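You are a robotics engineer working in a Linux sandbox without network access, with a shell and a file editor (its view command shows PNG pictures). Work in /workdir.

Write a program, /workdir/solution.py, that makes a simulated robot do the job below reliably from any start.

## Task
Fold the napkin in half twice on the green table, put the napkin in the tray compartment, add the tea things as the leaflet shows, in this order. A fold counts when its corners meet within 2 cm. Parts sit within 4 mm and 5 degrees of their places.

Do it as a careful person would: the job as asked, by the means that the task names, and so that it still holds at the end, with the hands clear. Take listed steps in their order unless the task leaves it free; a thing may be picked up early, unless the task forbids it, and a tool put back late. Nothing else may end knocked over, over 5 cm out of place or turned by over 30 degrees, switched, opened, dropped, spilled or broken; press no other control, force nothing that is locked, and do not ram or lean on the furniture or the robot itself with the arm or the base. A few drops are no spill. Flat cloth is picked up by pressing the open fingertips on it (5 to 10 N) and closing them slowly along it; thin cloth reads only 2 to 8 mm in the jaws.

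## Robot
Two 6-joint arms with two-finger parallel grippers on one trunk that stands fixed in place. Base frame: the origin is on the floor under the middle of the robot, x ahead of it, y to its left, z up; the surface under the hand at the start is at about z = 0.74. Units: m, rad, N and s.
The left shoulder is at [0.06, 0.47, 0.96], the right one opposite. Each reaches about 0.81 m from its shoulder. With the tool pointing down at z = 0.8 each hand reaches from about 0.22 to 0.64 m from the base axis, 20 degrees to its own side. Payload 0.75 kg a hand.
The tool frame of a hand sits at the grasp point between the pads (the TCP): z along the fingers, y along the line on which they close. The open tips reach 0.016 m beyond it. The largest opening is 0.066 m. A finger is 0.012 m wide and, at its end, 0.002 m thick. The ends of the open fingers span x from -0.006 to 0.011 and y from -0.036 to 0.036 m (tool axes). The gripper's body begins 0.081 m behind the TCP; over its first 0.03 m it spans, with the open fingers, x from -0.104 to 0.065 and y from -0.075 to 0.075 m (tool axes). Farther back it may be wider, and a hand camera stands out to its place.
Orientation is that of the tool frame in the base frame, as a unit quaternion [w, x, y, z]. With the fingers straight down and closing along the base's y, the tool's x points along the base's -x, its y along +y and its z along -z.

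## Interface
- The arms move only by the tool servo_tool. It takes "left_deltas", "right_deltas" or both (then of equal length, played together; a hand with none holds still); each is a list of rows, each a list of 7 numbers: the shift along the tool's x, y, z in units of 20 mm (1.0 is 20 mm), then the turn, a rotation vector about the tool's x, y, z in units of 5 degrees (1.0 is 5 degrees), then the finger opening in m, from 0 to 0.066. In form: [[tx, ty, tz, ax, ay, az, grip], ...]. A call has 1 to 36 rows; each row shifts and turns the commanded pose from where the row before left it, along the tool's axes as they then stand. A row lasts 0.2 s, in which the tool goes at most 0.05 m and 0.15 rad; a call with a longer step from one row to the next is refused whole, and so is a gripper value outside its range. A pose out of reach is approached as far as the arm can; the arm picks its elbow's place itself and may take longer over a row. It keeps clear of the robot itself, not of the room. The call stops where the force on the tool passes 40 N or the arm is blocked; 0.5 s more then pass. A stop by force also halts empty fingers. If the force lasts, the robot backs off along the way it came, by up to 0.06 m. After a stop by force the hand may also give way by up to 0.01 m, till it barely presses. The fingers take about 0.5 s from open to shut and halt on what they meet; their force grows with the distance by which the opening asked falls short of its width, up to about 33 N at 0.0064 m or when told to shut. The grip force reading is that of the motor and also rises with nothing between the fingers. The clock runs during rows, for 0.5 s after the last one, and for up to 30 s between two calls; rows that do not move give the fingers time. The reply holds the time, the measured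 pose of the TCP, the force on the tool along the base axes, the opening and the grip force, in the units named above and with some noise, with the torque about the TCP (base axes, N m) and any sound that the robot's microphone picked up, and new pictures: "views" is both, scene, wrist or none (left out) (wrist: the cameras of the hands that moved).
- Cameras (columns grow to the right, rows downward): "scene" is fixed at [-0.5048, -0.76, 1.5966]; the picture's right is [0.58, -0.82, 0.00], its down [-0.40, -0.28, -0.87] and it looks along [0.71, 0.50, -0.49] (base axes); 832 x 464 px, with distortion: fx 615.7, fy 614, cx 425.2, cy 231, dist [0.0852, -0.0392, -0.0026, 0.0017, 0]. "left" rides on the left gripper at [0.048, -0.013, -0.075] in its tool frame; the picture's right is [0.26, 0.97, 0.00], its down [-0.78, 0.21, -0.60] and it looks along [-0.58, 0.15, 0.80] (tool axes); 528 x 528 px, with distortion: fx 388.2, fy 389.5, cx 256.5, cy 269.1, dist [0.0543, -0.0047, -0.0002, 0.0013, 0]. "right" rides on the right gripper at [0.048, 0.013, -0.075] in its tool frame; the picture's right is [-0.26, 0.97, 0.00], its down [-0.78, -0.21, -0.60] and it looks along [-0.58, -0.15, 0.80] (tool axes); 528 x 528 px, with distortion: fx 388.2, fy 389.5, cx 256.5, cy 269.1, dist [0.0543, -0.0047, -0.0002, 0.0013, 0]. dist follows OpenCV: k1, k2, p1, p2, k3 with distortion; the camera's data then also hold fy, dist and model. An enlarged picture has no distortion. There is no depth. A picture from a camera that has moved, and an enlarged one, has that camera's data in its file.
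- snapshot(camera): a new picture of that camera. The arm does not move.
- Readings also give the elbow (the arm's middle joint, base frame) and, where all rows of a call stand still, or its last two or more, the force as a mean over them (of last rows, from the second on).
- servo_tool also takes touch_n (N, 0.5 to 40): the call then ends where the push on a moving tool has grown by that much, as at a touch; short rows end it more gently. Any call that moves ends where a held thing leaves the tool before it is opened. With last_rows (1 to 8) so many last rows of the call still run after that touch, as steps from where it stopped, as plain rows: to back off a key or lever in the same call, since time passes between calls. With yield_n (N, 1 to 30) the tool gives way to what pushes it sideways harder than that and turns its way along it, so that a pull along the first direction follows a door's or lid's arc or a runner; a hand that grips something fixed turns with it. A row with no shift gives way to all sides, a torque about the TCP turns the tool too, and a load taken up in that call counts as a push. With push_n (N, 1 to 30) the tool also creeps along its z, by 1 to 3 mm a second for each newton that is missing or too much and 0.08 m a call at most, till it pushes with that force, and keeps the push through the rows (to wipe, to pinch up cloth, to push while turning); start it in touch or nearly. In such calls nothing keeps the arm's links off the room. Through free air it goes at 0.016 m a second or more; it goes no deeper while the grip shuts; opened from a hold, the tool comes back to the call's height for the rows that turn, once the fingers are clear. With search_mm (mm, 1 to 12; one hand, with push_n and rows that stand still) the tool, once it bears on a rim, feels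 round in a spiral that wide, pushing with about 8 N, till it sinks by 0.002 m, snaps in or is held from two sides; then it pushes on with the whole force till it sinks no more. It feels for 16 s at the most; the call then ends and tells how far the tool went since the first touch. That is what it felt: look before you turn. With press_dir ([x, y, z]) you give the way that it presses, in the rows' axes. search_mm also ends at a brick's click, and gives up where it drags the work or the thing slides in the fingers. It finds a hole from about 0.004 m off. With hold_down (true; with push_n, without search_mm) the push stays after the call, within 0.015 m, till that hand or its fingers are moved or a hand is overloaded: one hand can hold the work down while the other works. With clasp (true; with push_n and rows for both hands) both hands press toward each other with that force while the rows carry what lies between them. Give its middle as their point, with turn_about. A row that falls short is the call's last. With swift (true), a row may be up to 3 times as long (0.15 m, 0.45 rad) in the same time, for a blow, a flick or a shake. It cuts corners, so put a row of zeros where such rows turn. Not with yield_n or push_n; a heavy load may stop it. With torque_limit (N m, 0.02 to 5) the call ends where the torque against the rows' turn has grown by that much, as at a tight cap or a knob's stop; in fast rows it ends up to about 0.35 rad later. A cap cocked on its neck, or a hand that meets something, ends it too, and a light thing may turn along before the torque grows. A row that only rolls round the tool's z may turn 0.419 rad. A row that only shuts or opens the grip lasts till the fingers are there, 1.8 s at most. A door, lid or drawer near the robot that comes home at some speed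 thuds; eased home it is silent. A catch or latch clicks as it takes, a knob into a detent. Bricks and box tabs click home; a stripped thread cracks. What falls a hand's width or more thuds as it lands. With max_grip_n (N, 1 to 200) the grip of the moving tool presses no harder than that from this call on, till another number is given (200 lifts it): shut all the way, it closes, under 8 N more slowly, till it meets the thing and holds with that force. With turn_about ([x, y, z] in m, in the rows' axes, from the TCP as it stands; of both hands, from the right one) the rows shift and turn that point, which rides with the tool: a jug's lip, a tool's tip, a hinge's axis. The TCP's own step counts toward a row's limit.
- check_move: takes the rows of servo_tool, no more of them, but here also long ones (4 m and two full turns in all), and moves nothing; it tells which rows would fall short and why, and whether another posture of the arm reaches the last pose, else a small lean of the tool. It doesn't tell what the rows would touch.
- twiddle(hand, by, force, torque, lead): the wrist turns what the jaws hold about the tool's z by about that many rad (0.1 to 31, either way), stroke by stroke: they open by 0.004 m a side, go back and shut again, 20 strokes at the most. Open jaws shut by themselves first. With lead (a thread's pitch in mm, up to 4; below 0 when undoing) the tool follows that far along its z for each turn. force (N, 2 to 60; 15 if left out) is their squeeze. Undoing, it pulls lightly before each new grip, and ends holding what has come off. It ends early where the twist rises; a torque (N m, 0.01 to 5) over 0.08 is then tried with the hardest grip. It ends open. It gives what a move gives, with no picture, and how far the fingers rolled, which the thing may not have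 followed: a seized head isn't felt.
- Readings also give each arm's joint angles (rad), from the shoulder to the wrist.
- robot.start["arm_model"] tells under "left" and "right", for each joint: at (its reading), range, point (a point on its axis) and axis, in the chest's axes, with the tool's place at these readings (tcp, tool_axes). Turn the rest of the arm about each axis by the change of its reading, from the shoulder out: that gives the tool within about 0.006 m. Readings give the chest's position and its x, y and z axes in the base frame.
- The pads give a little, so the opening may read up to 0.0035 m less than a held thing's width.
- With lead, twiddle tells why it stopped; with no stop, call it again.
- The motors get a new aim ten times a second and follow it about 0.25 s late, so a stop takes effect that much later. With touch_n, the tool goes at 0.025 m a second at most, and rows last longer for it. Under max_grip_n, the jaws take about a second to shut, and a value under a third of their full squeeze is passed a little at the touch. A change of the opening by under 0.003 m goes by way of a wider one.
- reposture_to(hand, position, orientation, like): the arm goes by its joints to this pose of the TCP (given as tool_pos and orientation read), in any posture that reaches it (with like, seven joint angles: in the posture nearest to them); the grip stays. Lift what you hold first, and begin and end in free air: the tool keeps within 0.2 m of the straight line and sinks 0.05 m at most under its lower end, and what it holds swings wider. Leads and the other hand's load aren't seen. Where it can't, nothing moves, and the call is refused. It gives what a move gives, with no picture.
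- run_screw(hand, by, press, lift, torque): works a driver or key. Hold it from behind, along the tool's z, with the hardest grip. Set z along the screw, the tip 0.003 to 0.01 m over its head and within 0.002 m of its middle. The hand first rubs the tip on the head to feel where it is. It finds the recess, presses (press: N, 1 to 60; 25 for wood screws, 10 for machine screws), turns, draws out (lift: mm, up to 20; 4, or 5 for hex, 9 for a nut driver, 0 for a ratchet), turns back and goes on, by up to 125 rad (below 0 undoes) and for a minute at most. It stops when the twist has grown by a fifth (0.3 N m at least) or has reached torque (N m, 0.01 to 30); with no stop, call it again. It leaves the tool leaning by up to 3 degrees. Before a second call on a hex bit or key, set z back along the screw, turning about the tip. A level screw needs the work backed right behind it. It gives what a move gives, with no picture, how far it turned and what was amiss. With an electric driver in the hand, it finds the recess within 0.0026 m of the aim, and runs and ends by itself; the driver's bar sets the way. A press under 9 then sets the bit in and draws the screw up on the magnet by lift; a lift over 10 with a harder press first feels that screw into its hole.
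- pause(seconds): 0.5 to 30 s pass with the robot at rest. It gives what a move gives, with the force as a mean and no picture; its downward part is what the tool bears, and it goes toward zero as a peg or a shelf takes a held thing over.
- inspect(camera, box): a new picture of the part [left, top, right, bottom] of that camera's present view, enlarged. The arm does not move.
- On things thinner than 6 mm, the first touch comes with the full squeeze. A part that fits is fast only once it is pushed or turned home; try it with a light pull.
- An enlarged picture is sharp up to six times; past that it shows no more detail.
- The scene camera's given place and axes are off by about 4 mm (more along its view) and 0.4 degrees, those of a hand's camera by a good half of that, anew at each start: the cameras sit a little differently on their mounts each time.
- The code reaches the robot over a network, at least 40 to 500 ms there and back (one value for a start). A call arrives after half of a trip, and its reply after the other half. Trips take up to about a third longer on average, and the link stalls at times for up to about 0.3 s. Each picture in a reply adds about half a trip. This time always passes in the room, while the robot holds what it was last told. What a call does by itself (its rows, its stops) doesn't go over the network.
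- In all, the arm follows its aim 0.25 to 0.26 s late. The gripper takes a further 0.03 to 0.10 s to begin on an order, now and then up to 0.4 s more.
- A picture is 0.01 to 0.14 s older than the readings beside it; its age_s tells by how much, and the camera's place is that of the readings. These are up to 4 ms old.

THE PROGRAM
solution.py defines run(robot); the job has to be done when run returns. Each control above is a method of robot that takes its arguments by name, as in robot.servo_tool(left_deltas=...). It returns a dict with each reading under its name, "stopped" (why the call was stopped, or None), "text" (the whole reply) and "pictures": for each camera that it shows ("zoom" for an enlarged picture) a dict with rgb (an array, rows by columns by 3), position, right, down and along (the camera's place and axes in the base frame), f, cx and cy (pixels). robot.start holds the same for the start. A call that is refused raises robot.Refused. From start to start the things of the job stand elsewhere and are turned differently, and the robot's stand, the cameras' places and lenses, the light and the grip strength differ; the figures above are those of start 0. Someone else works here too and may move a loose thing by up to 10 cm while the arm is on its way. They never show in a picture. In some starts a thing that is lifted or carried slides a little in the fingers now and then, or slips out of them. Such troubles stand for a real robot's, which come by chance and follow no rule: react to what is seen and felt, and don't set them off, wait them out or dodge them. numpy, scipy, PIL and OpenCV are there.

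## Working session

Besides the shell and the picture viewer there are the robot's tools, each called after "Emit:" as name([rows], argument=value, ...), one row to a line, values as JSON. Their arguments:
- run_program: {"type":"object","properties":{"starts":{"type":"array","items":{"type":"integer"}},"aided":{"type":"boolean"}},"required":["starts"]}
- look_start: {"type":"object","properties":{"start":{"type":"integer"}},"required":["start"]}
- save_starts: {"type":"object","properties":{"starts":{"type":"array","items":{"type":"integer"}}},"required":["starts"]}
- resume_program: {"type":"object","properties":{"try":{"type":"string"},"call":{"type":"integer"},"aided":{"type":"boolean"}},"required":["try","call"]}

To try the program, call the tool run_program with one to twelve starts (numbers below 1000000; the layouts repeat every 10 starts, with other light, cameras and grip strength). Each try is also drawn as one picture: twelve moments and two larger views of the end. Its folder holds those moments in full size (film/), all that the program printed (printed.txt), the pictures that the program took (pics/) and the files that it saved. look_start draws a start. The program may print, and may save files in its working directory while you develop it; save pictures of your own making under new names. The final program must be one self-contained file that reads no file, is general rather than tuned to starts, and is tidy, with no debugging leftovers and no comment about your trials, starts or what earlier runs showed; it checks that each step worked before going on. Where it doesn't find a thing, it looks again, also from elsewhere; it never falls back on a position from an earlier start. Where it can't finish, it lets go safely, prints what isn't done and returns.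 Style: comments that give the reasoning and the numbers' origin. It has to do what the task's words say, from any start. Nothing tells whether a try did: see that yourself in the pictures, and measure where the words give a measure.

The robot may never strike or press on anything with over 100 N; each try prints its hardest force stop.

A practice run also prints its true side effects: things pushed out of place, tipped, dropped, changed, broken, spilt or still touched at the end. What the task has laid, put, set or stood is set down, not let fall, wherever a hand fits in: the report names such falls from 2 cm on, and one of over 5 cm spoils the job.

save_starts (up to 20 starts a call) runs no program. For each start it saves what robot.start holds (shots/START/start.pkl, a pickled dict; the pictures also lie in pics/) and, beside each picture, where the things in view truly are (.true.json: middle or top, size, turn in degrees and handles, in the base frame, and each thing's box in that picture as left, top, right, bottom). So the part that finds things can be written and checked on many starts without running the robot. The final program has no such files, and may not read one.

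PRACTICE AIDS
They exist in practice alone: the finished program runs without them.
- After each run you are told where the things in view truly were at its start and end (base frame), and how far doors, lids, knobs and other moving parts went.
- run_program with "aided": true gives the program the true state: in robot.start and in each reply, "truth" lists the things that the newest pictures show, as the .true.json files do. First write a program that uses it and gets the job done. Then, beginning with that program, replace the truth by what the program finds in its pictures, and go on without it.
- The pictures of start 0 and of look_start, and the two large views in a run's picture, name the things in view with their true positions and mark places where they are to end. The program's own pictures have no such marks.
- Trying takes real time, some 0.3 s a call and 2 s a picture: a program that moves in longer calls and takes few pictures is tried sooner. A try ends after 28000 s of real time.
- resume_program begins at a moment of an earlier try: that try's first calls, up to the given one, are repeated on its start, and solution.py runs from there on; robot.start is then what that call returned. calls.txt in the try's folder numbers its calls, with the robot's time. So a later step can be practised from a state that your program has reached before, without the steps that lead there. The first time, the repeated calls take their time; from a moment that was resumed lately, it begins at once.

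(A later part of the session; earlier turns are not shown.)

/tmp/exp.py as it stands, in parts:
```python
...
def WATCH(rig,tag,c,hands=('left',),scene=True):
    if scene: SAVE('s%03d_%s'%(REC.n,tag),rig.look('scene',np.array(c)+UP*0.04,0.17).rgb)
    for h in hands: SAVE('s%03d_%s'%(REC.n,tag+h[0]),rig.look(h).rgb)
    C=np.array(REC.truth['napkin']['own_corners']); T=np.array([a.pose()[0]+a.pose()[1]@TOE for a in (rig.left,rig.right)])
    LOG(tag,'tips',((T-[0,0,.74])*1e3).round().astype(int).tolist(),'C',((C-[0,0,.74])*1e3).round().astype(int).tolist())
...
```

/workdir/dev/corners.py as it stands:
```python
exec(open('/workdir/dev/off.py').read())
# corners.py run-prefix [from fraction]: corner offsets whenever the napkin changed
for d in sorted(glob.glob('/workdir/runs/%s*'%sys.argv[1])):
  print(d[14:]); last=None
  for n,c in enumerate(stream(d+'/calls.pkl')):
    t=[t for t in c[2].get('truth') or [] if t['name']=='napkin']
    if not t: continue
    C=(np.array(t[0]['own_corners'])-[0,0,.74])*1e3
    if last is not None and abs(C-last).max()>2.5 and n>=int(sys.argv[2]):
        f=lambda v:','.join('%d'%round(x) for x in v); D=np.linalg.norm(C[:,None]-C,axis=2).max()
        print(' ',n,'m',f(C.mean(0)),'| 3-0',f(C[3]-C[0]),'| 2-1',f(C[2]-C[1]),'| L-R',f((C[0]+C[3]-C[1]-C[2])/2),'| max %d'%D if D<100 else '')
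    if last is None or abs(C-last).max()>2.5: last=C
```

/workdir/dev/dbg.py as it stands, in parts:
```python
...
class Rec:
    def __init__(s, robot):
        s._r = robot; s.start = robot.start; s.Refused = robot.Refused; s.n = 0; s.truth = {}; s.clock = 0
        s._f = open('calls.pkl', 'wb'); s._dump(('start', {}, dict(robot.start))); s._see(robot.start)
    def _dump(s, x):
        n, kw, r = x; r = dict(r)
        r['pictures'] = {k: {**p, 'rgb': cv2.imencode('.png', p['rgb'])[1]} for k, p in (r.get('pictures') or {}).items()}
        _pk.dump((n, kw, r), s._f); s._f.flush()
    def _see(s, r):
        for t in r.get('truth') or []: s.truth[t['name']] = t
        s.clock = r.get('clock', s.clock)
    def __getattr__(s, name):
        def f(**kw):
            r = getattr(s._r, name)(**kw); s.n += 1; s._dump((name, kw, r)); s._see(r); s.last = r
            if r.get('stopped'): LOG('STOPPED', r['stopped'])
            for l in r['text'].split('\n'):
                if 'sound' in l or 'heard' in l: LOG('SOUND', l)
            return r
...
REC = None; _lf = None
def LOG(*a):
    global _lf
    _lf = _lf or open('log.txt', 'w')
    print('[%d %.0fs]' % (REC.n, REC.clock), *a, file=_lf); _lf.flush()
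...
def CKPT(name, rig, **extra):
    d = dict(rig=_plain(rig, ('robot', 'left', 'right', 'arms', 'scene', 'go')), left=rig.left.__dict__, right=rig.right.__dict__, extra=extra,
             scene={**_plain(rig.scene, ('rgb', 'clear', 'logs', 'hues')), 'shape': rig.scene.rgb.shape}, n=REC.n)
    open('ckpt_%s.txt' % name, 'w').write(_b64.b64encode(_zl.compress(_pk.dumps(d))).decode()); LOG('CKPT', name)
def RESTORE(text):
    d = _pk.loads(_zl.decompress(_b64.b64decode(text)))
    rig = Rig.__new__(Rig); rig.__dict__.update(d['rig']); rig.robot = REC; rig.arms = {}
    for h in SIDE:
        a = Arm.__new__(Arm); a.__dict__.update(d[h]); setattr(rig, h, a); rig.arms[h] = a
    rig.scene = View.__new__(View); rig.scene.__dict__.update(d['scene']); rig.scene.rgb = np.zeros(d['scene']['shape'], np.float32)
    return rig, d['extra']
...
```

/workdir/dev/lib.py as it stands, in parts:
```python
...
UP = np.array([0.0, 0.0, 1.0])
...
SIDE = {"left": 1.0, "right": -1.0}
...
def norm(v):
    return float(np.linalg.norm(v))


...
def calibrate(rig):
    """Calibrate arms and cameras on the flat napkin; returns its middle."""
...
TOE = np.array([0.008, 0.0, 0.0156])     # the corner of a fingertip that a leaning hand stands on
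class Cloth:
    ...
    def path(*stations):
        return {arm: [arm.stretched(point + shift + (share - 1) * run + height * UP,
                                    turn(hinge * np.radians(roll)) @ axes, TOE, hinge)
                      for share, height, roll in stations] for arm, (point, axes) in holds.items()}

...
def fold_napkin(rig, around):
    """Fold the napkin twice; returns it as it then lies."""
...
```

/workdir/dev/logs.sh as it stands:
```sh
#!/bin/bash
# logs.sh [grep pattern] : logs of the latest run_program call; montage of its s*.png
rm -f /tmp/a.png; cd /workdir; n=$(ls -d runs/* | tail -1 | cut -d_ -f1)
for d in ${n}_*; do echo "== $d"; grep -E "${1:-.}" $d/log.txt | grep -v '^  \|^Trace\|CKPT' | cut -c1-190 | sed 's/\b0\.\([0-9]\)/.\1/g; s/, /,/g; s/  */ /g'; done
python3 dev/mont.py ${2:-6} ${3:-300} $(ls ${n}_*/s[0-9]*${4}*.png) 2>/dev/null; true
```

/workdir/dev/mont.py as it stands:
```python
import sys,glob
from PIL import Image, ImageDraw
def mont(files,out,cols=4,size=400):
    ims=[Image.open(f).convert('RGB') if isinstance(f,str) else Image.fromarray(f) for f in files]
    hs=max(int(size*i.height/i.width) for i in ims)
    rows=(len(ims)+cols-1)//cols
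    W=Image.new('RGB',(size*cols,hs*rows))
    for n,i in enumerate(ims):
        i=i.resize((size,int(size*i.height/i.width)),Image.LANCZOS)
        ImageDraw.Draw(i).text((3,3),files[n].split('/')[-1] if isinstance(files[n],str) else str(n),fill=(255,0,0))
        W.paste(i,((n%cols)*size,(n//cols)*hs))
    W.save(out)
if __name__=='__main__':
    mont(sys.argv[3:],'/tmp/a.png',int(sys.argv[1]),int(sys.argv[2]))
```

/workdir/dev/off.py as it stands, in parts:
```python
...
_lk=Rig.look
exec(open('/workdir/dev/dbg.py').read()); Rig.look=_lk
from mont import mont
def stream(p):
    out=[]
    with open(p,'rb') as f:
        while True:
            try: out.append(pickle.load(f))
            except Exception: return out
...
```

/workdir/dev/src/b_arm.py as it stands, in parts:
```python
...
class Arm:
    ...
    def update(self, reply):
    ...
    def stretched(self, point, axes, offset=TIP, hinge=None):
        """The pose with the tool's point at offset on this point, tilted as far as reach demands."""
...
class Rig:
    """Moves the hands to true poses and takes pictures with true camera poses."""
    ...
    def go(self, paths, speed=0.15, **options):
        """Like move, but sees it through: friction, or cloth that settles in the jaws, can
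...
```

```bash
cd /workdir; dev/logs.sh "edge|stowed|Trouble|Error|STOP" 6 300 tray; python3 dev/corners.py 035 56 | grep -E "start|max"
```

```text
== runs/035_start20
[70 141s] edge .007
[83 168s] stowed [-.0164 .0084 0. ] 2.6425 .1644 .1396 .8928 2
== runs/035_start24
[72 142s] edge .0056
[83 164s] stowed [-.0135 .0062 0. ] 9.1114 .1437 .1557 .906 2
== runs/035_start25
[72 141s] edge .0049
[83 166s] stowed [-.0104 .0027 0. ] 6.1829 .1526 .1446 .9289 2
== runs/035_start27
[71 168s] edge .0078
[82 194s] stowed [-.0153 .0153 0. ] 14.0362 .1446 .169 .8574 2
== runs/035_start28
[70 134s] edge .0063
[82 161s] stowed [-.0135 .0105 0. ] 5.8263 .1561 .1593 .9024 2
== runs/035_start29
[72 135s] edge .0039
[77 141s] STOPPED stopped in row 3 (right hand): the force on the tool passed its limit at 40 N (the readings are from after the stop); the commanded pose is now the measured one
[85 157s] stowed [-.0135 -.0038 0. ] 4.2364 .1511 .1549 .9453 2
035_start20
  57 m 435,161,24 | 3-0 6,5,10 | 2-1 -7,-7,-6 | L-R -14,21,1 | max 29
  58 m 438,43,1 | 3-0 5,-8,0 | 2-1 -6,4,-1 | L-R -8,4,2 | max 17
  59 m 440,44,2 | 3-0 3,-6,-1 | 2-1 -6,4,-1 | L-R -8,7,2 | max 17
  77 m 438,48,1 | 3-0 2,-5,0 | 2-1 -6,4,-1 | L-R -10,8,2 | max 18
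  79 m 462,-228,7 | 3-0 3,-7,0 | 2-1 -8,6,-1 | L-R -8,2,2 | max 16
035_start24
  59 m 434,164,22 | 3-0 4,1,8 | 2-1 0,-16,-1 | L-R -1,20,5 | max 29
  60 m 430,51,2 | 3-0 2,-4,2 | 2-1 0,-1,-1 | L-R 1,2,3 | max 4
  77 m 430,55,2 | 3-0 3,-7,1 | 2-1 1,-2,0 | L-R 1,0,4 | max 7
  78 m 430,57,2 | 3-0 3,-6,2 | 2-1 1,-3,0 | L-R 0,2,4 | max 7
  79 m 461,-224,8 | 3-0 2,-6,0 | 2-1 1,-1,0 | L-R 0,-2,3 | max 6
035_start25
  59 m 439,160,26 | 3-0 1,16,16 | 2-1 0,-5,0 | L-R -2,28,6 | max 41
  60 m 434,41,1 | 3-0 7,-13,2 | 2-1 2,-3,0 | L-R 0,-1,2 | max 14
  61 m 434,43,1 | 3-0 5,-10,2 | 2-1 2,-3,0 | L-R 0,0,2 | max 11
  76 m 434,42,1 | 3-0 5,-12,3 | 2-1 2,-2,0 | L-R 0,-1,3 | max 13
  78 m 433,45,2 | 3-0 4,-11,1 | 2-1 2,-2,0 | L-R -2,0,4 | max 11
  79 m 464,-232,7 | 3-0 6,-14,2 | 2-1 3,2,-1 | L-R -2,-3,2 | max 15
035_start27
  58 m 421,162,12 | 3-0 20,7,28 | 2-1 27,3,20 | L-R 2,23,4 | max 46
  59 m 415,57,3 | 3-0 37,-31,-2 | 2-1 49,-10,0 | L-R 9,8,6 | max 53
  76 m 413,61,3 | 3-0 34,-31,-2 | 2-1 50,-12,0 | L-R 6,8,5 | max 51
  77 m 411,64,3 | 3-0 34,-30,-2 | 2-1 50,-11,0 | L-R 6,8,5 | max 51
  78 m 438,-220,8 | 3-0 39,-38,-1 | 2-1 46,-32,0 | L-R 2,-3,5 | max 58
035_start28
  57 m 469,168,27 | 3-0 9,6,15 | 2-1 2,-17,1 | L-R 2,28,4 | max 41
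  58 m 460,48,2 | 3-0 7,-10,-3 | 2-1 2,-2,-1 | L-R 4,4,3 | max 12
  76 m 464,50,3 | 3-0 6,-10,-3 | 2-1 3,-2,-1 | L-R 4,4,4 | max 12
  78 m 515,-228,8 | 3-0 10,-13,-4 | 2-1 -2,3,-1 | L-R 8,0,4 | max 16
035_start29
  59 m 446,159,29 | 3-0 12,4,15 | 2-1 -4,-9,-6 | L-R -8,28,-2 | max 35
  60 m 439,40,1 | 3-0 11,-11,-1 | 2-1 -4,5,-1 | L-R -8,8,1 | max 21
  77 m 442,32,1 | 3-0 11,-12,-2 | 2-1 -2,5,-1 | L-R -8,6,2 | max 20
  78 m 444,23,1 | 3-0 10,-13,-2 | 2-1 -2,5,-1 | L-R -8,7,2 | max 21
  79 m 446,28,1 | 3-0 8,-10,-1 | 2-1 -2,5,-1 | L-R -9,12,1 | max 23
  80 m 445,32,1 | 3-0 8,-8,-1 | 2-1 -1,4,-1 | L-R -10,13,1 | max 24
  81 m 469,-240,7 | 3-0 9,-8,-1 | 2-1 -3,8,-1 | L-R -7,6,1 | max 19
```

View /tmp/a.png

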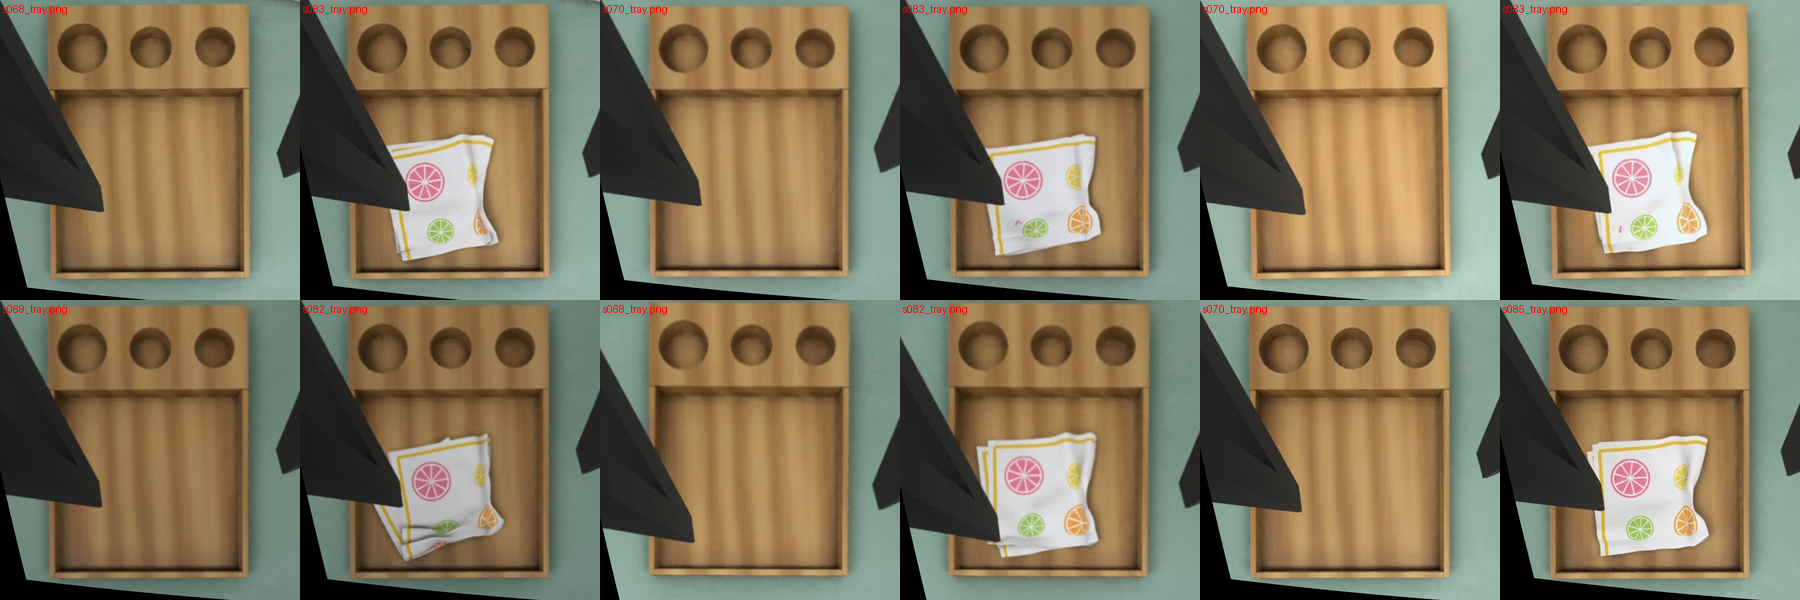

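```bash
cd /workdir; cat > dev/stages.py <<'EOF'
exec(open('/workdir/dev/off.py').read())
import re
f=lambda v:','.join('%3d'%round(x) for x in v[:2])
for pre in sys.argv[1:]:
 for d in sorted(glob.glob('/workdir/runs/%s*'%pre)):
  calls=stream(d+'/calls.pkl'); L=open(d+'/log.txt').read()
  def C(n):
    while True:
      t=[t for t in calls[n][2].get('truth') or [] if t['name']=='napkin']
      if t: return (np.array(t[0]['own_corners'])-[0,0,.74])*1e3
      n-=1
  N=lambda k:[int(x) for x in re.findall(r'\[(\d+) \d+s\] '+k,L)]
  cl,pi,up,st=N('cloth'),N('pinch'),N('up'),N('stowed')
  W=lambda n:'%.1f,%.1f'%tuple(1e3*calls[n][2][h+'_grip_width'] for h in SIDE)
  o=d[14:17]+d[23:]
  try:
    c=C(cl[1]); o+=' F1 %s |%s'%(f(c[3]-c[0]),f(c[2]-c[1]))
    p=[n for n in pi if n<up[1]][-1]; g=C(p)-c; o+=' gath '+' '.join('%d'%abs(g[k,1]) for k in (3,0,1,2))+' w %s up %s'%(W(p),W(up[1]))
    for n in [cl[2]]+st[-1:]:
      c=C(n); o+=' || %s |%s |%s =%2d'%(f(c[3]-c[0]),f(c[2]-c[1]),f((c[0]+c[3]-c[1]-c[2])/2),np.linalg.norm(c[:,None]-c,axis=2).max())
  except IndexError: pass
  print(o)
EOF
python3 dev/stages.py 028 035; grep -E "^\[(4[4-9]|5[0-9]) " runs/035_start27/log.txt | cut -c1-150
```

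```text
02810 F1  -2,  1 |  3,  1 gath 45 40 36 39 w 2.7,2.0 up 2.0,2.0 ||  -3, -1 | 15,-13 |  0, -3 =19
02811 F1   4, -3 |  1, -2 gath 40 39 37 33 w 2.4,2.1 up 2.4,2.1 ||   2, -1 |  0,  3 |  5,  1 = 6
02812 F1   0, -1 |  0, -1 gath 41 39 37 36 w 2.3,2.0 up 2.3,2.0 ||   3, -7 |  5, -4 | -5,  4 =12
02813 F1   0, -3 | -6, -3 gath 40 38 39 37 w 2.7,2.5 up 2.7,2.3 ||   0, -5 | -3, -3 | -2,  1 = 5
02816 F1   0, -4 |-10, -4 gath 35 34 37 37 w 2.2,2.4 up 2.2,2.2 ||  -1, -5 | -5, -2 | -1,  6 = 9
02818 F1   4, -6 | -8, -6 gath 39 39 36 33 w 2.3,2.5 up 2.3,2.5
03520 F1   4, -5 | -8, -5 gath 38 39 41 37 w 2.2,2.6 up 2.2,2.2 ||   3, -7 | -6,  4 | -8,  6 =17 ||   3, -6 | -8,  6 | -8,  3 =16
03524 F1   1, -2 | -4, -3 gath 37 37 35 35 w 2.2,2.6 up 2.2,2.2 ||   2, -5 |  0, -2 |  1,  0 = 5 ||   3, -6 |  0, -1 |  0, -2 = 7
03525 F1   0, -1 | -3, -1 gath 45 39 37 37 w 2.3,2.3 up 2.3,2.3 ||   5,-11 |  2, -2 |  0,  0 =12 ||   6,-13 |  3,  2 | -2, -2 =14
03527 F1   0, -5 | -9, -5 gath 33 32 38 35 w 2.8,2.6 up 2.4,2.2 ||  34,-31 | 48,-11 |  8,  7 =51 ||  40,-36 | 46,-31 |  2, -2 =57
03528 F1   3, -1 | -1, -1 gath 43 39 37 37 w 2.8,3.4 up 2.8,2.0 ||   7, -9 |  3, -2 |  3,  4 =11 ||  10,-13 | -2,  3 |  8,  0 =16
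03529 F1   7, -4 | -3, -5 gath 42 38 38 34 w 2.3,2.3 up 2.3,2.3 ||  11,-11 | -3,  5 | -7,  8 =21 ||   9, -8 | -3,  8 | -7,  7 =19
[44 90s]  TRUE [0.4442 0.0045 0.7408] top 0.761 d01,02,03,12,13,23 [320. 325.   5.  10. 315. 320.] [[-6, 162], [11, -158], [2, -162], [-6, 158]]
[44 90s] CKPT n44
[44 90s] cloth [0.3733 0.0042 0.7396] 3.2839 0.1479 0.325 0.9636 1
[49 103s] match right 0.9743 [-0.0006  0.0002  0.    ]
[50 103s] match left 0.9633 [0.002  0.0002 0.    ]
[56 120s] pinch [(0.0026, 4.5), (0.0028, 4.6)]
[58 127s] up [(0.0022, 3.0), (0.0024, 4.1)]
[59 133s] down [(0.0022, 3.5), (0.0024, 4.4)]
```

```bash
cd /workdir; cat > /tmp/q.py <<'EOF'
exec(open('/workdir/dev/off.py').read())
for d,a,b in (('035_start27',55,60),('028_start10',56,61),('035_start29',57,61),('035_start24',57,61)):
  print(d)
  for n,c in enumerate(stream('runs/'+d+'/calls.pkl')):
    t=[t for t in c[2].get('truth') or [] if t['name']=='napkin']
    if t and a<=n<=b: print(n,'%.0f'%c[2]['clock'],((np.array(t[0]['own_corners'])-[0,0,.74])*1e3).round().astype(int).tolist(),[((np.array(c[2][h+'_tool_pos'])-[0,0,.74])*1e3).round().astype(int).tolist() for h in SIDE])
print({k:str(v)[:80] for k,v in t[0].items()})
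EOF
python3 /tmp/q.py; ls runs/035_start27/film; python3 dev/mont.py 4 450 runs/035_start27/s0*cloth.png runs/035_start29/s0*cloth.png runs/028_start10/s0*cloth.png runs/035_start25/s0*cloth.png
```

```text
035_start27
55 112 [[435, 168, 0], [458, -150, 0], [449, -156, 1], [435, 163, 1]] [[320, -4, 21], [424, 12, 18]]
56 120 [[435, 135, 0], [455, -115, 0], [446, -123, 1], [434, 129, 1]] [[320, -5, 21], [425, 12, 18]]
57 122 [[435, 135, 0], [455, -115, 0], [446, -123, 1], [434, 129, 1]] [[320, -5, 21], [425, 12, 18]]
58 127 [[412, 170, 0], [407, 149, 0], [434, 152, 20], [432, 177, 28]] [[303, 141, 153], [410, 148, 154]]
59 133 [[401, 76, 7], [386, 58, 0], [435, 48, 0], [438, 45, 5]] [[316, -82, 25], [422, -78, 21]]
60 143 [[402, 77, 7], [387, 59, 0], [435, 48, 0], [437, 46, 4]] [[316, -83, 30], [422, -79, 19]]
028_start10
56 89 [[433, 166, 0], [445, -154, 0], [449, -152, 1], [431, 167, 1]] [[314, 0, 19], [423, 0, 15]]
57 97 [[438, 126, 0], [447, -118, 0], [452, -114, 1], [437, 122, 1]] [[315, -1, 19], [424, 0, 15]]
58 98 [[438, 126, 0], [447, -118, 0], [452, -114, 1], [437, 122, 1]] [[315, -1, 20], [423, 0, 15]]
59 103 [[429, 167, 25], [424, 147, 11], [434, 138, 22], [427, 170, 28]] [[301, 143, 156], [405, 138, 144]]
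60 109 [[428, 45, 1], [420, 53, 0], [435, 41, 0], [426, 44, 2]] [[312, -83, 27], [416, -83, 17]]
61 111 [[433, 45, 1], [424, 54, 0], [439, 41, 0], [430, 45, 2]] [[312, -83, 26], [416, -83, 17]]
035_start29
57 99 [[436, 130, 0], [455, -113, 0], [449, -122, 1], [444, 122, 1]] [[320, -4, 20], [425, 3, 17]]
58 101 [[436, 130, 0], [455, -112, 0], [450, -121, 1], [444, 123, 1]] [[320, -4, 20], [425, 4, 18]]
59 106 [[436, 171, 21], [452, 150, 33], [448, 141, 27], [448, 175, 36]] [[310, 141, 154], [414, 145, 158]]
60 112 [[430, 50, 2], [445, 34, 1], [441, 39, 0], [441, 39, 1]] [[315, -83, 28], [417, -86, 21]]
61 114 [[431, 50, 2], [446, 33, 1], [442, 38, 0], [442, 39, 1]] [[315, -83, 27], [417, -87, 20]]
035_start24
57 105 [[435, 127, 0], [449, -120, 0], [447, -123, 1], [435, 125, 1]] [[317, -8, 19], [420, 5, 18]]
58 106 [[436, 126, 0], [449, -120, 0], [447, -123, 1], [436, 124, 1]] [[317, -8, 20], [420, 5, 19]]
59 111 [[432, 173, 20], [435, 162, 20], [435, 146, 19], [436, 174, 28]] [[304, 141, 154], [404, 148, 154]]
60 117 [[430, 54, 2], [430, 51, 1], [430, 50, 0], [432, 50, 4]] [[315, -82, 29], [417, -77, 20]]
61 120 [[430, 54, 2], [430, 52, 1], [430, 50, 0], [432, 50, 4]] [[315, -82, 29], [417, -77, 19]]
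{'name': 'napkin', 'centre': '[0.399, -0.307, 0.749]', 'corners': '[[0.351, -0.38, 0.754], [0.475, -0.374, 0.753], [0.46, -0.222, 0.749], [0.323, -', 'top_z': '0.763', 'own_corners': '[[0.46, -0.222, 0.749], [0.461, -0.223, 0.747], [0.461, -0.224, 0.746], [0.463, ', 'lies_open': '0.2'}
00_0s.png
01_14s.png
02_24s.png
03_50s.png
04_68s.png
05_82s.png
06_95s.png
07_108s.png
08_127s.png
09_161s.png
10_178s.png
11_195s.png
```

View /tmp/a.png

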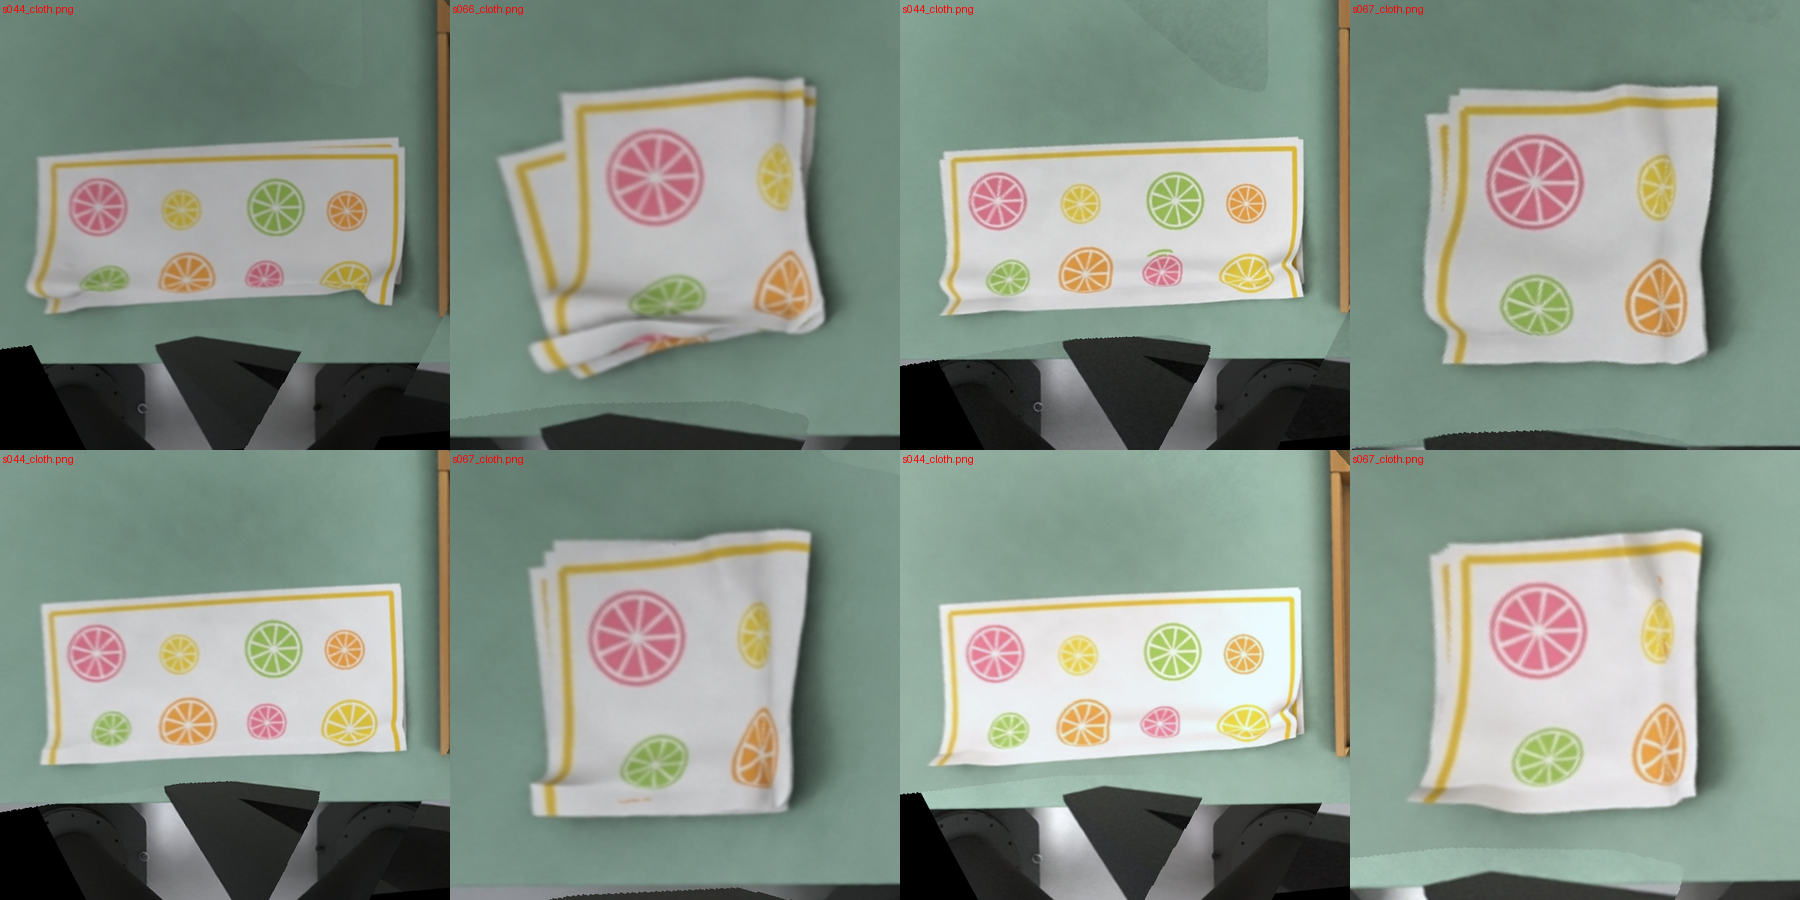

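```bash
cd /workdir; cat dev/mk.sh; ls -la runs/035_start27/ | head -20; cat > solution.py <<'EOF'
import os
def run(robot):
    print(os.getcwd(), os.path.exists('/workdir/runs/035_start27/calls.pkl'))
EOF
```

```text
#!/bin/bash
# usage: mk.sh experiment.py [checkpoint file]
cd /workdir; cat dev/src/*.py > dev/lib.py; cat dev/lib.py dev/dbg.py $1 > solution.py
[ -n "$2" ] && echo "STATE='$(cat $2)'" >> solution.py
python3 -m py_compile solution.py
total 12828
drwxr-xr-x  4 agent agent     4096 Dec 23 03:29 .
drwxr-xr-x 64 agent agent     4096 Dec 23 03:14 ..
-rw-r--r--  1 agent agent 10388591 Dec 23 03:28 calls.pkl
-rw-r--r--  1 agent agent     1687 Jan  1  1970 calls.txt
-rw-r--r--  1 agent agent     5696 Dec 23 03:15 ckpt_n25.txt
-rw-r--r--  1 agent agent     5688 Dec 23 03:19 ckpt_n44.txt
-rw-r--r--  1 agent agent     5720 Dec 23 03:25 ckpt_n66.txt
-rw-r--r--  1 agent agent     5768 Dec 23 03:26 ckpt_n69.txt
-rw-r--r--  1 agent agent     5772 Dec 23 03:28 ckpt_n82.txt
drwxr-xr-x  2 agent agent     4096 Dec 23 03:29 film
-rw-r--r--  1 agent agent  1115750 Jan  1  1970 film.png
-rw-r--r--  1 agent agent     1764 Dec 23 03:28 log.txt
drwxr-xr-x  2 agent agent     4096 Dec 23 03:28 pics
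-rw-r--r--  1 agent agent        0 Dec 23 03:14 printed.txt
-rw-r--r--  1 agent agent   312614 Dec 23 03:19 s044_cloth.png
-rw-r--r--  1 agent agent   298491 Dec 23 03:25 s066_cloth.png
-rw-r--r--  1 agent agent   315805 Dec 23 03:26 s069_tray.png
-rw-r--r--  1 agent agent   348785 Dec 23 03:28 s082_tray.png
-rw-r--r--  1 agent agent    37919 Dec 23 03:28 settle.pkl
```

Emit:
resume_program(try="035_start27", call=55, aided=true)

```text
start 27: the program ran to its end; ended at 112 s after 0 calls; force stops 0; side effects: tea napkin is still touched; picture: runs/036_start27/film.png
truly, at the start (base frame, m): napkin middle [0.474, 0.04, 0.74], its own corners [[0.306, 0.191, 0.74], [0.323, -0.128, 0.74], [0.642, -0.112, 0.74], [0.625, 0.208, 0.74]], 100% lying open; green table top [0.614, 0.0, 0.74], turned -90.0 degrees; tray compartment top [0.418, -0.315, 0.746], turned -90.0 degrees; pink tea beaker middle [0.653, 0.32, 0.785], turned -66.0 degrees; steel tea strainer middle [0.476, 0.462, 0.773], turned -65.0 degrees; panda lid middle [0.352, 0.458, 0.759], turned -77.0 degrees; green tea caddy middle [0.695, 0.218, 0.771], turned -115.0 degrees; yellow sugar pot middle [0.521, 0.311, 0.766], turned -124.0 degrees; yellow sugar lid middle [0.407, 0.279, 0.755], turned -113.0 degrees; bamboo tea tray middle [0.466, -0.315, 0.752], turned -90.0 degrees
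truly, at the end (base frame, m): napkin middle [0.373, 0.002, 0.742], its own corners [[0.435, 0.168, 0.74], [0.458, -0.15, 0.74], [0.449, -0.156, 0.741], [0.435, 0.163, 0.741]], 45% lying open; green table top [0.614, 0.0, 0.74], turned -90.0 degrees; pink tea beaker middle [0.653, 0.32, 0.785], turned -66.0 degrees; steel tea strainer middle [0.476, 0.462, 0.773], turned -65.0 degrees; panda lid middle [0.352, 0.458, 0.759], turned -77.0 degrees; green tea caddy middle [0.695, 0.218, 0.771], turned -115.0 degrees; yellow sugar pot middle [0.521, 0.311, 0.766], turned -124.0 degrees; yellow sugar lid middle [0.407, 0.279, 0.755], turned -113.0 degrees; bamboo tea tray middle [0.466, -0.315, 0.752], turned -90.0 degrees
/workdir/runs/036_start27 True
```

```bash
cd /workdir; cat runs/036_start27/calls.txt | tail -3; tail -3 runs/034_start11/calls.txt; python3 - <<'EOF'
p='/workdir/dev/dbg.py'; s=open(p).read()
s=s.replace("""        s._f = open('calls.pkl', 'wb'); s._dump(('start', {}, dict(robot.start))); s._see(robot.start)
""","""        s._old = []
        if globals().get('REPLAY'):
            with open('/workdir/runs/%s/calls.pkl' % REPLAY[0], 'rb') as f: s._old = [_pk.load(f) for _ in range(REPLAY[1] + 1)]
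            s.start = s._undump(0)
        s._f = open('calls.pkl', 'wb'); s._dump(('start', {}, dict(s.start))); s._see(s.start)
    def _undump(s, n):
        r = dict(s._old[n][2]); r['pictures'] = {k: {**p, 'rgb': cv2.imdecode(p['rgb'], 1)} for k, p in r['pictures'].items()}; return r
    def live(s): return s.n + 1 >= len(s._old)
""")
s=s.replace("""            r = getattr(s._r, name)(**kw); s.n += 1;""","""            if s.live(): r = getattr(s._r, name)(**kw)
            else:
                o = s._old[s.n + 1]; r = s._undump(s.n + 1)
                assert o[0] == name and all(np.shape(o[1].get(k)) == np.shape(v) and np.allclose(o[1][k], v, atol=2e-3) for k, v in kw.items() if 'deltas' in k), 'replay differs at %d' % (s.n + 1)
            s.n += 1;""")
s=s.replace("""    rig = Rig.__new__(Rig); rig.__dict__.update(d['rig'])""","""    while REC.n < d['n']: REC.n += 1; REC._dump(('pad', {}, {}))
    REC.truth = {**d.get('truth', {}), **({} if REC._old else REC.truth)}
    rig = Rig.__new__(Rig); rig.__dict__.update(d['rig'])""").replace("n=REC.n)","n=REC.n, truth=REC.truth)")
open(p,'w').write(s)
EOF
cat > dev/var.sh <<'EOF'
#!/bin/bash
# var.sh body.py "PAR dict" [ckpt] ["'run',call"]
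cd /workdir; (cat dev/hooks.py $1; echo "PAR=$2"; [ -n "$4" ] && echo "REPLAY=($4)") > /tmp/exp.py; dev/mk.sh /tmp/exp.py $3
EOF
cat > dev/e22b.py <<'EOF'
class Done(Exception): pass
_p=pinch
def pinch(rig,holds,layers,*a):
    r=_p(rig,holds,layers,*a); c=np.mean([p for p,_ in holds.values()],0)
    WATCH(rig,'p',c,('right',),False)
    for h in (0.02,0.05,0.08):
        rig.go({arm:[arm.stretched(p+h*UP,ax,TOE,np.array([1.,0,0]))] for arm,(p,ax) in holds.items()},speed=0.07); WATCH(rig,'h',c,('right',),h>0.07); LOG([a.width for a in holds])
    raise Done()
def main(robot):
    rig=Rig(robot); m=calibrate(rig)
    c=fold_napkin(rig,m)
EOF
dev/var.sh dev/e22b.py "dict()" "" "'035_start27',55"
```

```text
53 108.9 s servo_tool
54 110.2 s servo_tool
55 111.9 s servo_tool
81 157.9 s servo_tool
82 158.0 s snapshot
83 158.3 s snapshot
```

Emit:
resume_program(try="035_start27", call=55, aided=true)

```text
start 27: the program ran to its end; ended at 112 s after 0 calls; force stops 0; side effects: tea napkin is still touched; picture: runs/037_start27/film.png
truly, at the start (base frame, m): napkin middle [0.474, 0.04, 0.74], its own corners [[0.306, 0.191, 0.74], [0.323, -0.128, 0.74], [0.642, -0.112, 0.74], [0.625, 0.208, 0.74]], 100% lying open; green table top [0.614, 0.0, 0.74], turned -90.0 degrees; tray compartment top [0.418, -0.315, 0.746], turned -90.0 degrees; pink tea beaker middle [0.653, 0.32, 0.785], turned -66.0 degrees; steel tea strainer middle [0.476, 0.462, 0.773], turned -65.0 degrees; panda lid middle [0.352, 0.458, 0.759], turned -77.0 degrees; green tea caddy middle [0.695, 0.218, 0.771], turned -115.0 degrees; yellow sugar pot middle [0.521, 0.311, 0.766], turned -124.0 degrees; yellow sugar lid middle [0.407, 0.279, 0.755], turned -113.0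 degrees; bamboo tea tray middle [0.466, -0.315, 0.752], turned -90.0 degrees
truly, at the end (base frame, m): napkin middle [0.373, 0.002, 0.742], its own corners [[0.435, 0.168, 0.74], [0.458, -0.15, 0.74], [0.449, -0.156, 0.741], [0.435, 0.163, 0.741]], 45% lying open; green table top [0.614, 0.0, 0.74], turned -90.0 degrees; pink tea beaker middle [0.653, 0.32, 0.785], turned -66.0 degrees; steel tea strainer middle [0.476, 0.462, 0.773], turned -65.0 degrees; panda lid middle [0.352, 0.458, 0.759], turned -77.0 degrees; green tea caddy middle [0.695, 0.218, 0.771], turned -115.0 degrees; yellow sugar pot middle [0.521, 0.311, 0.766], turned -124.0 degrees; yellow sugar lid middle [0.407, 0.279, 0.755], turned -113.0 degrees; bamboo tea tray middle [0.466, -0.315, 0.752], turned -90.0 degrees
^^^^^^^^^^^^^^^^^^^^^^^^^^^^^^^^^^^^^^^^^^^^^^^^^^^^^^^^^^^^^^^^^^^^^^^^^^^^^^^^^^^^^^^^^^^^^^^^^^^^^^^^^^^^^^^^
AssertionError: replay differs at 38
```

```bash
cd /workdir; dev/logs.sh "tips|pinch|\] \[|Error" 3 528 "_[ph]"
```

```text
== runs/037_start27
[25 44s] TRUE [.474 .0397 .74 ] top .74 d01,02,03,12,13,23 [319. 452. 319. 319. 452. 320.] [[-168,151],[-151,-168],[168,-152],[151,168]]
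[36 68s] pinch [(.002,3.2),(.0024,5.4)]
AssertionError: replay differs at 38ls: cannot access 'runs/037_*/s[0-9]*_[ph]*.png': No such file or directory
```

View /tmp/a.png

```text
The path /tmp/a.png does not exist. Please provide a valid path.
```

```bash
cd /workdir; sed -i 's/^    WATCH(rig,.p.,c/    if layers<2: return r\n&/' dev/e22b.py; dev/var.sh dev/e22b.py "dict()" "" "'035_start27',55"
```

```text
(no output)
```

Emit:
resume_program(try="035_start27", call=55, aided=true)

```text
start 27: the program ran to its end; ended at 148 s after 13 calls; force stops 0; side effects: tea napkin is still touched; picture: runs/038_start27/film.png
truly, at the start (base frame, m): napkin middle [0.474, 0.04, 0.74], its own corners [[0.306, 0.191, 0.74], [0.323, -0.128, 0.74], [0.642, -0.112, 0.74], [0.625, 0.208, 0.74]], 100% lying open; green table top [0.614, 0.0, 0.74], turned -90.0 degrees; tray compartment top [0.418, -0.315, 0.746], turned -90.0 degrees; pink tea beaker middle [0.653, 0.32, 0.785], turned -66.0 degrees; steel tea strainer middle [0.476, 0.462, 0.773], turned -65.0 degrees; panda lid middle [0.352, 0.458, 0.759], turned -77.0 degrees; green tea caddy middle [0.695, 0.218, 0.771], turned -115.0 degrees; yellow sugar pot middle [0.521, 0.311, 0.766], turned -124.0 degrees; yellow sugar lid middle [0.407, 0.279, 0.755], turned -113.0 degrees; bamboo tea tray middle [0.466, -0.315, 0.752], turned -90.0 degrees
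truly, at the end (base frame, m): napkin middle [0.372, 0.002, 0.786], its own corners [[0.455, 0.052, 0.74], [0.442, -0.064, 0.74], [0.432, -0.076, 0.74], [0.442, 0.067, 0.74]], 20% lying open; green table top [0.614, 0.0, 0.74], turned -90.0 degrees; tray compartment top [0.418, -0.315, 0.746], turned -90.0 degrees; pink tea beaker middle [0.653, 0.32, 0.785], turned -66.0 degrees; steel tea strainer middle [0.476, 0.462, 0.773], turned -65.0 degrees; panda lid middle [0.352, 0.458, 0.759], turned -77.0 degrees; green tea caddy middle [0.695, 0.218, 0.771], turned -115.0 degrees; yellow sugar pot middle [0.521, 0.311, 0.766], turned -124.0 degrees; yellow sugar lid middle [0.407, 0.279, 0.755], turned -113.0 degrees; bamboo tea tray middle [0.466, -0.315, 0.752], turned -90.0 degrees
holds, cloth.folds() + 1):
           ~~~~~^^^^^^^^^^^^^^^^^^^^^^^^^^^^^^^
  File "solution.py", line 1279, in pinch
    raise Done()
<run_path>.Done
```

```bash
cd /workdir; dev/logs.sh "tips|pinch|\] \[0|Error" 3 528 "_[ph]"
```

```text
== runs/038_start27
[36 68s] pinch [(.002,3.2),(.0024,5.4)]
[56 125s] pinch [(.0018,22.5),(.002,21.7)]
[59 138s] pinch [(.0026,4.2),(.0032,4.9)]
[61 140s] p tips [[323,1,3],[414,12,1]] C [[450,103,8],[447,-108,0],[434,-121,0],[435,114,5]]
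[63 142s] h tips [[321,5,17],[414,11,21]] C [[453,100,2],[448,-100,0],[433,-115,0],[438,113,3]]
[63 142s] [.0024,.0026]
[65 144s] h tips [[320,4,48],[411,4,46]] C [[455,76,0],[441,-91,0],[427,-106,0],[442,89,0]]
[65 144s] [.0024,.0026]
[68 147s] h tips [[323,3,81],[414,9,78]] C [[455,52,0],[442,-65,0],[431,-76,0],[442,67,0]]
[68 147s] [.0024,.0026]
```

View /tmp/a.png

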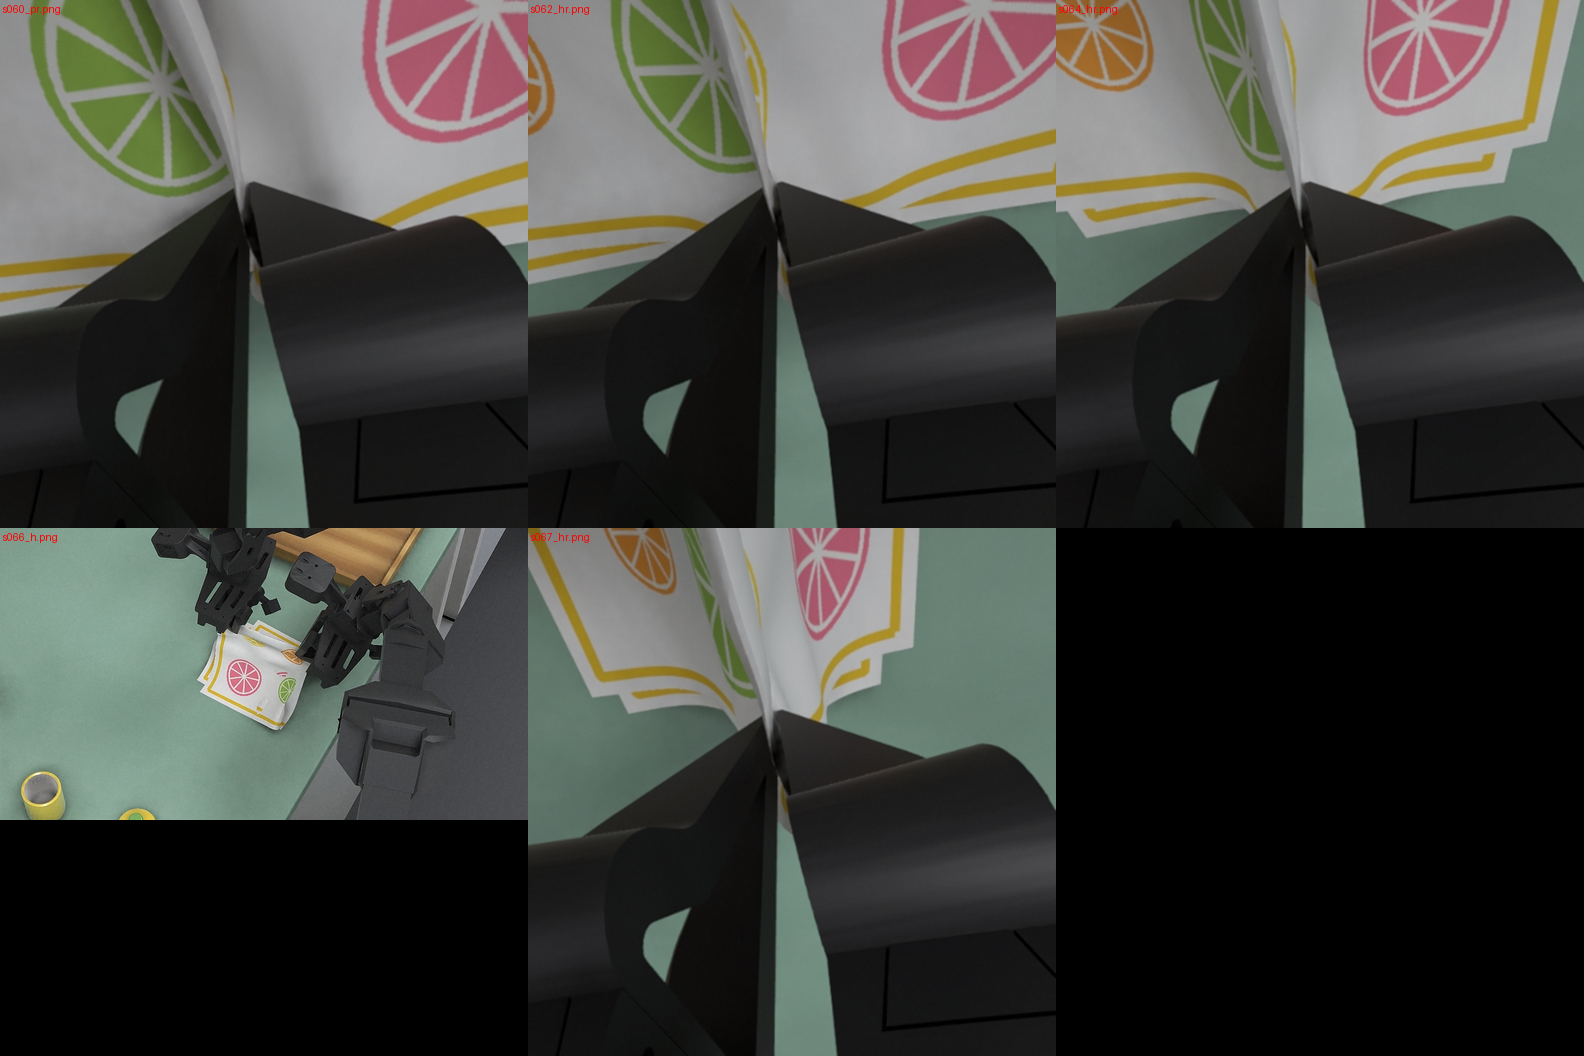

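```bash
cd /workdir; cat > /tmp/q.py <<'EOF'
exec(open('/workdir/dev/off.py').read())
for d,a,b in (('035_start27',55,57),('038_start27',55,60)):
  for n,c in enumerate(stream('runs/'+d+'/calls.pkl')):
    t=[t for t in c[2].get('truth') or [] if t['name']=='napkin']
    if t and a<=n<=b:
      print(n,'%.1f'%c[2]['clock'],((np.array(t[0]['own_corners'])-[0,0,.74])*1e3).round().astype(int).tolist(),[r[6] for r in c[1]['right_deltas']],c[2]['right_force'],c[2]['right_grip_force'],c[2]['right_grip_width'])
      if n==56: print([l for l in c[2]['text'].split('\n') if not l.startswith(('left_','right_','chest','clock'))])
EOF
python3 /tmp/q.py; grep -h pinch runs/028*/log.txt runs/035*/log.txt | cut -d' ' -f4- | tr -d ' ' | sed 's/0\.00//g' | tr '\n' ' '
```

```text
55 111.9 [[435, 168, 0], [458, -150, 0], [449, -156, 1], [435, 163, 1]] [0.066, 0.066, 0.066, 0.066] [-3.7, -4.6, 13.6] 0.3 0.0656
56 119.9 [[435, 135, 0], [455, -115, 0], [446, -123, 1], [434, 129, 1]] [0.055, 0.044, 0.033, 0.022, 0.011, 0.0] [3.6, 5.5, 13.5] 4.5 0.0026
["left joints allow a turn about the tool's z of: [2.269, -1.047]", "right joints allow a turn about the tool's z of: [2.094, -4.014]"]
57 121.8 [[435, 135, 0], [455, -115, 0], [446, -123, 1], [434, 129, 1]] [0.0, 0.0, 0.0, 0.0, 0.0] [-2.3, -3.4, 5.1] 3.6 0.0024
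55 111.9 [[435, 168, 0], [458, -150, 0], [449, -156, 1], [435, 163, 1]] [0.066, 0.066, 0.066, 0.066] [-3.7, -4.6, 13.6] 0.3 0.0656
56 124.7 [[438, 135, 0], [458, -113, 0], [447, -122, 1], [435, 130, 1]] [0.055, 0.044, 0.033, 0.022, 0.011, 0.0] [-11.8, -15.5, 12.8] 22.5 0.0018
["left joints allow a turn about the tool's z of: [2.269, -1.047]", "right joints allow a turn about the tool's z of: [2.094, -4.014]"]
57 128.3 [[444, 139, 0], [456, -136, 0], [442, -150, 0], [438, 140, 2]] [0.0165, 0.033, 0.0495, 0.066, 0.066, 0.066] [6.9, 11.0, 13.6] 0.2 0.065
58 130.1 [[445, 138, 0], [454, -138, 0], [440, -151, 0], [439, 140, 2]] [0.066, 0.066, 0.066, 0.066] [4.6, 8.0, 15.6] 0.0 0.0652
59 138.4 [[451, 101, 11], [446, -110, 0], [432, -124, 0], [438, 111, 8]] [0.055, 0.044, 0.033, 0.022, 0.011, 0.0] [-2.8, -6.0, 13.9] 4.2 0.0026
60 140.3 [[450, 103, 8], [447, -108, 0], [434, -121, 0], [435, 114, 5]] [0.0, 0.0, 0.0, 0.0, 0.0] [-15.3, -21.1, 3.2] 4.2 0.0024
[(16,25.7),(2,3.5)] [(2,26.1),(27,2.7)] [(27,6.7)] [(15,33.1),(18,7.8)] [(21,11.7),(24,5.0)] [(27,5.9)] [(2,7.3),(16,33.3)] [(2,32.9),(23,5.7)] [(23,12.9)] [(19,3.7),(19,6.0)] [(25,4.0),(27,10.9)] [(23,15.4)] [(17,14.7),(26,4.8)] [(24,6.4),(22,12.8)] [(26,8.9)] [(15,31.8),(17,11.4)] [(25,3.5),(23,7.8)] [(15,33.3),(19,9.8)] [(26,4.8),(22,12.2)] [(22,15.1)] [(19,6.2),(15,33.2)] [(26,5.0),(22,7.8)] [(19,19.7)] [(2,6.0),(26,3.8)] [(23,6.5),(23,4.4)] [(23,12.6)] [(2,3.2),(24,5.4)] [(26,4.5),(28,4.6)] [(18,13.2)] [(2,6.5),(17,8.5)] [(34,3.8),(28,4.7)] [(2,10.9)] [(2,5.4),(16,32.9)] [(23,7.9),(23,11.5)] [(2,33.1)] 
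```

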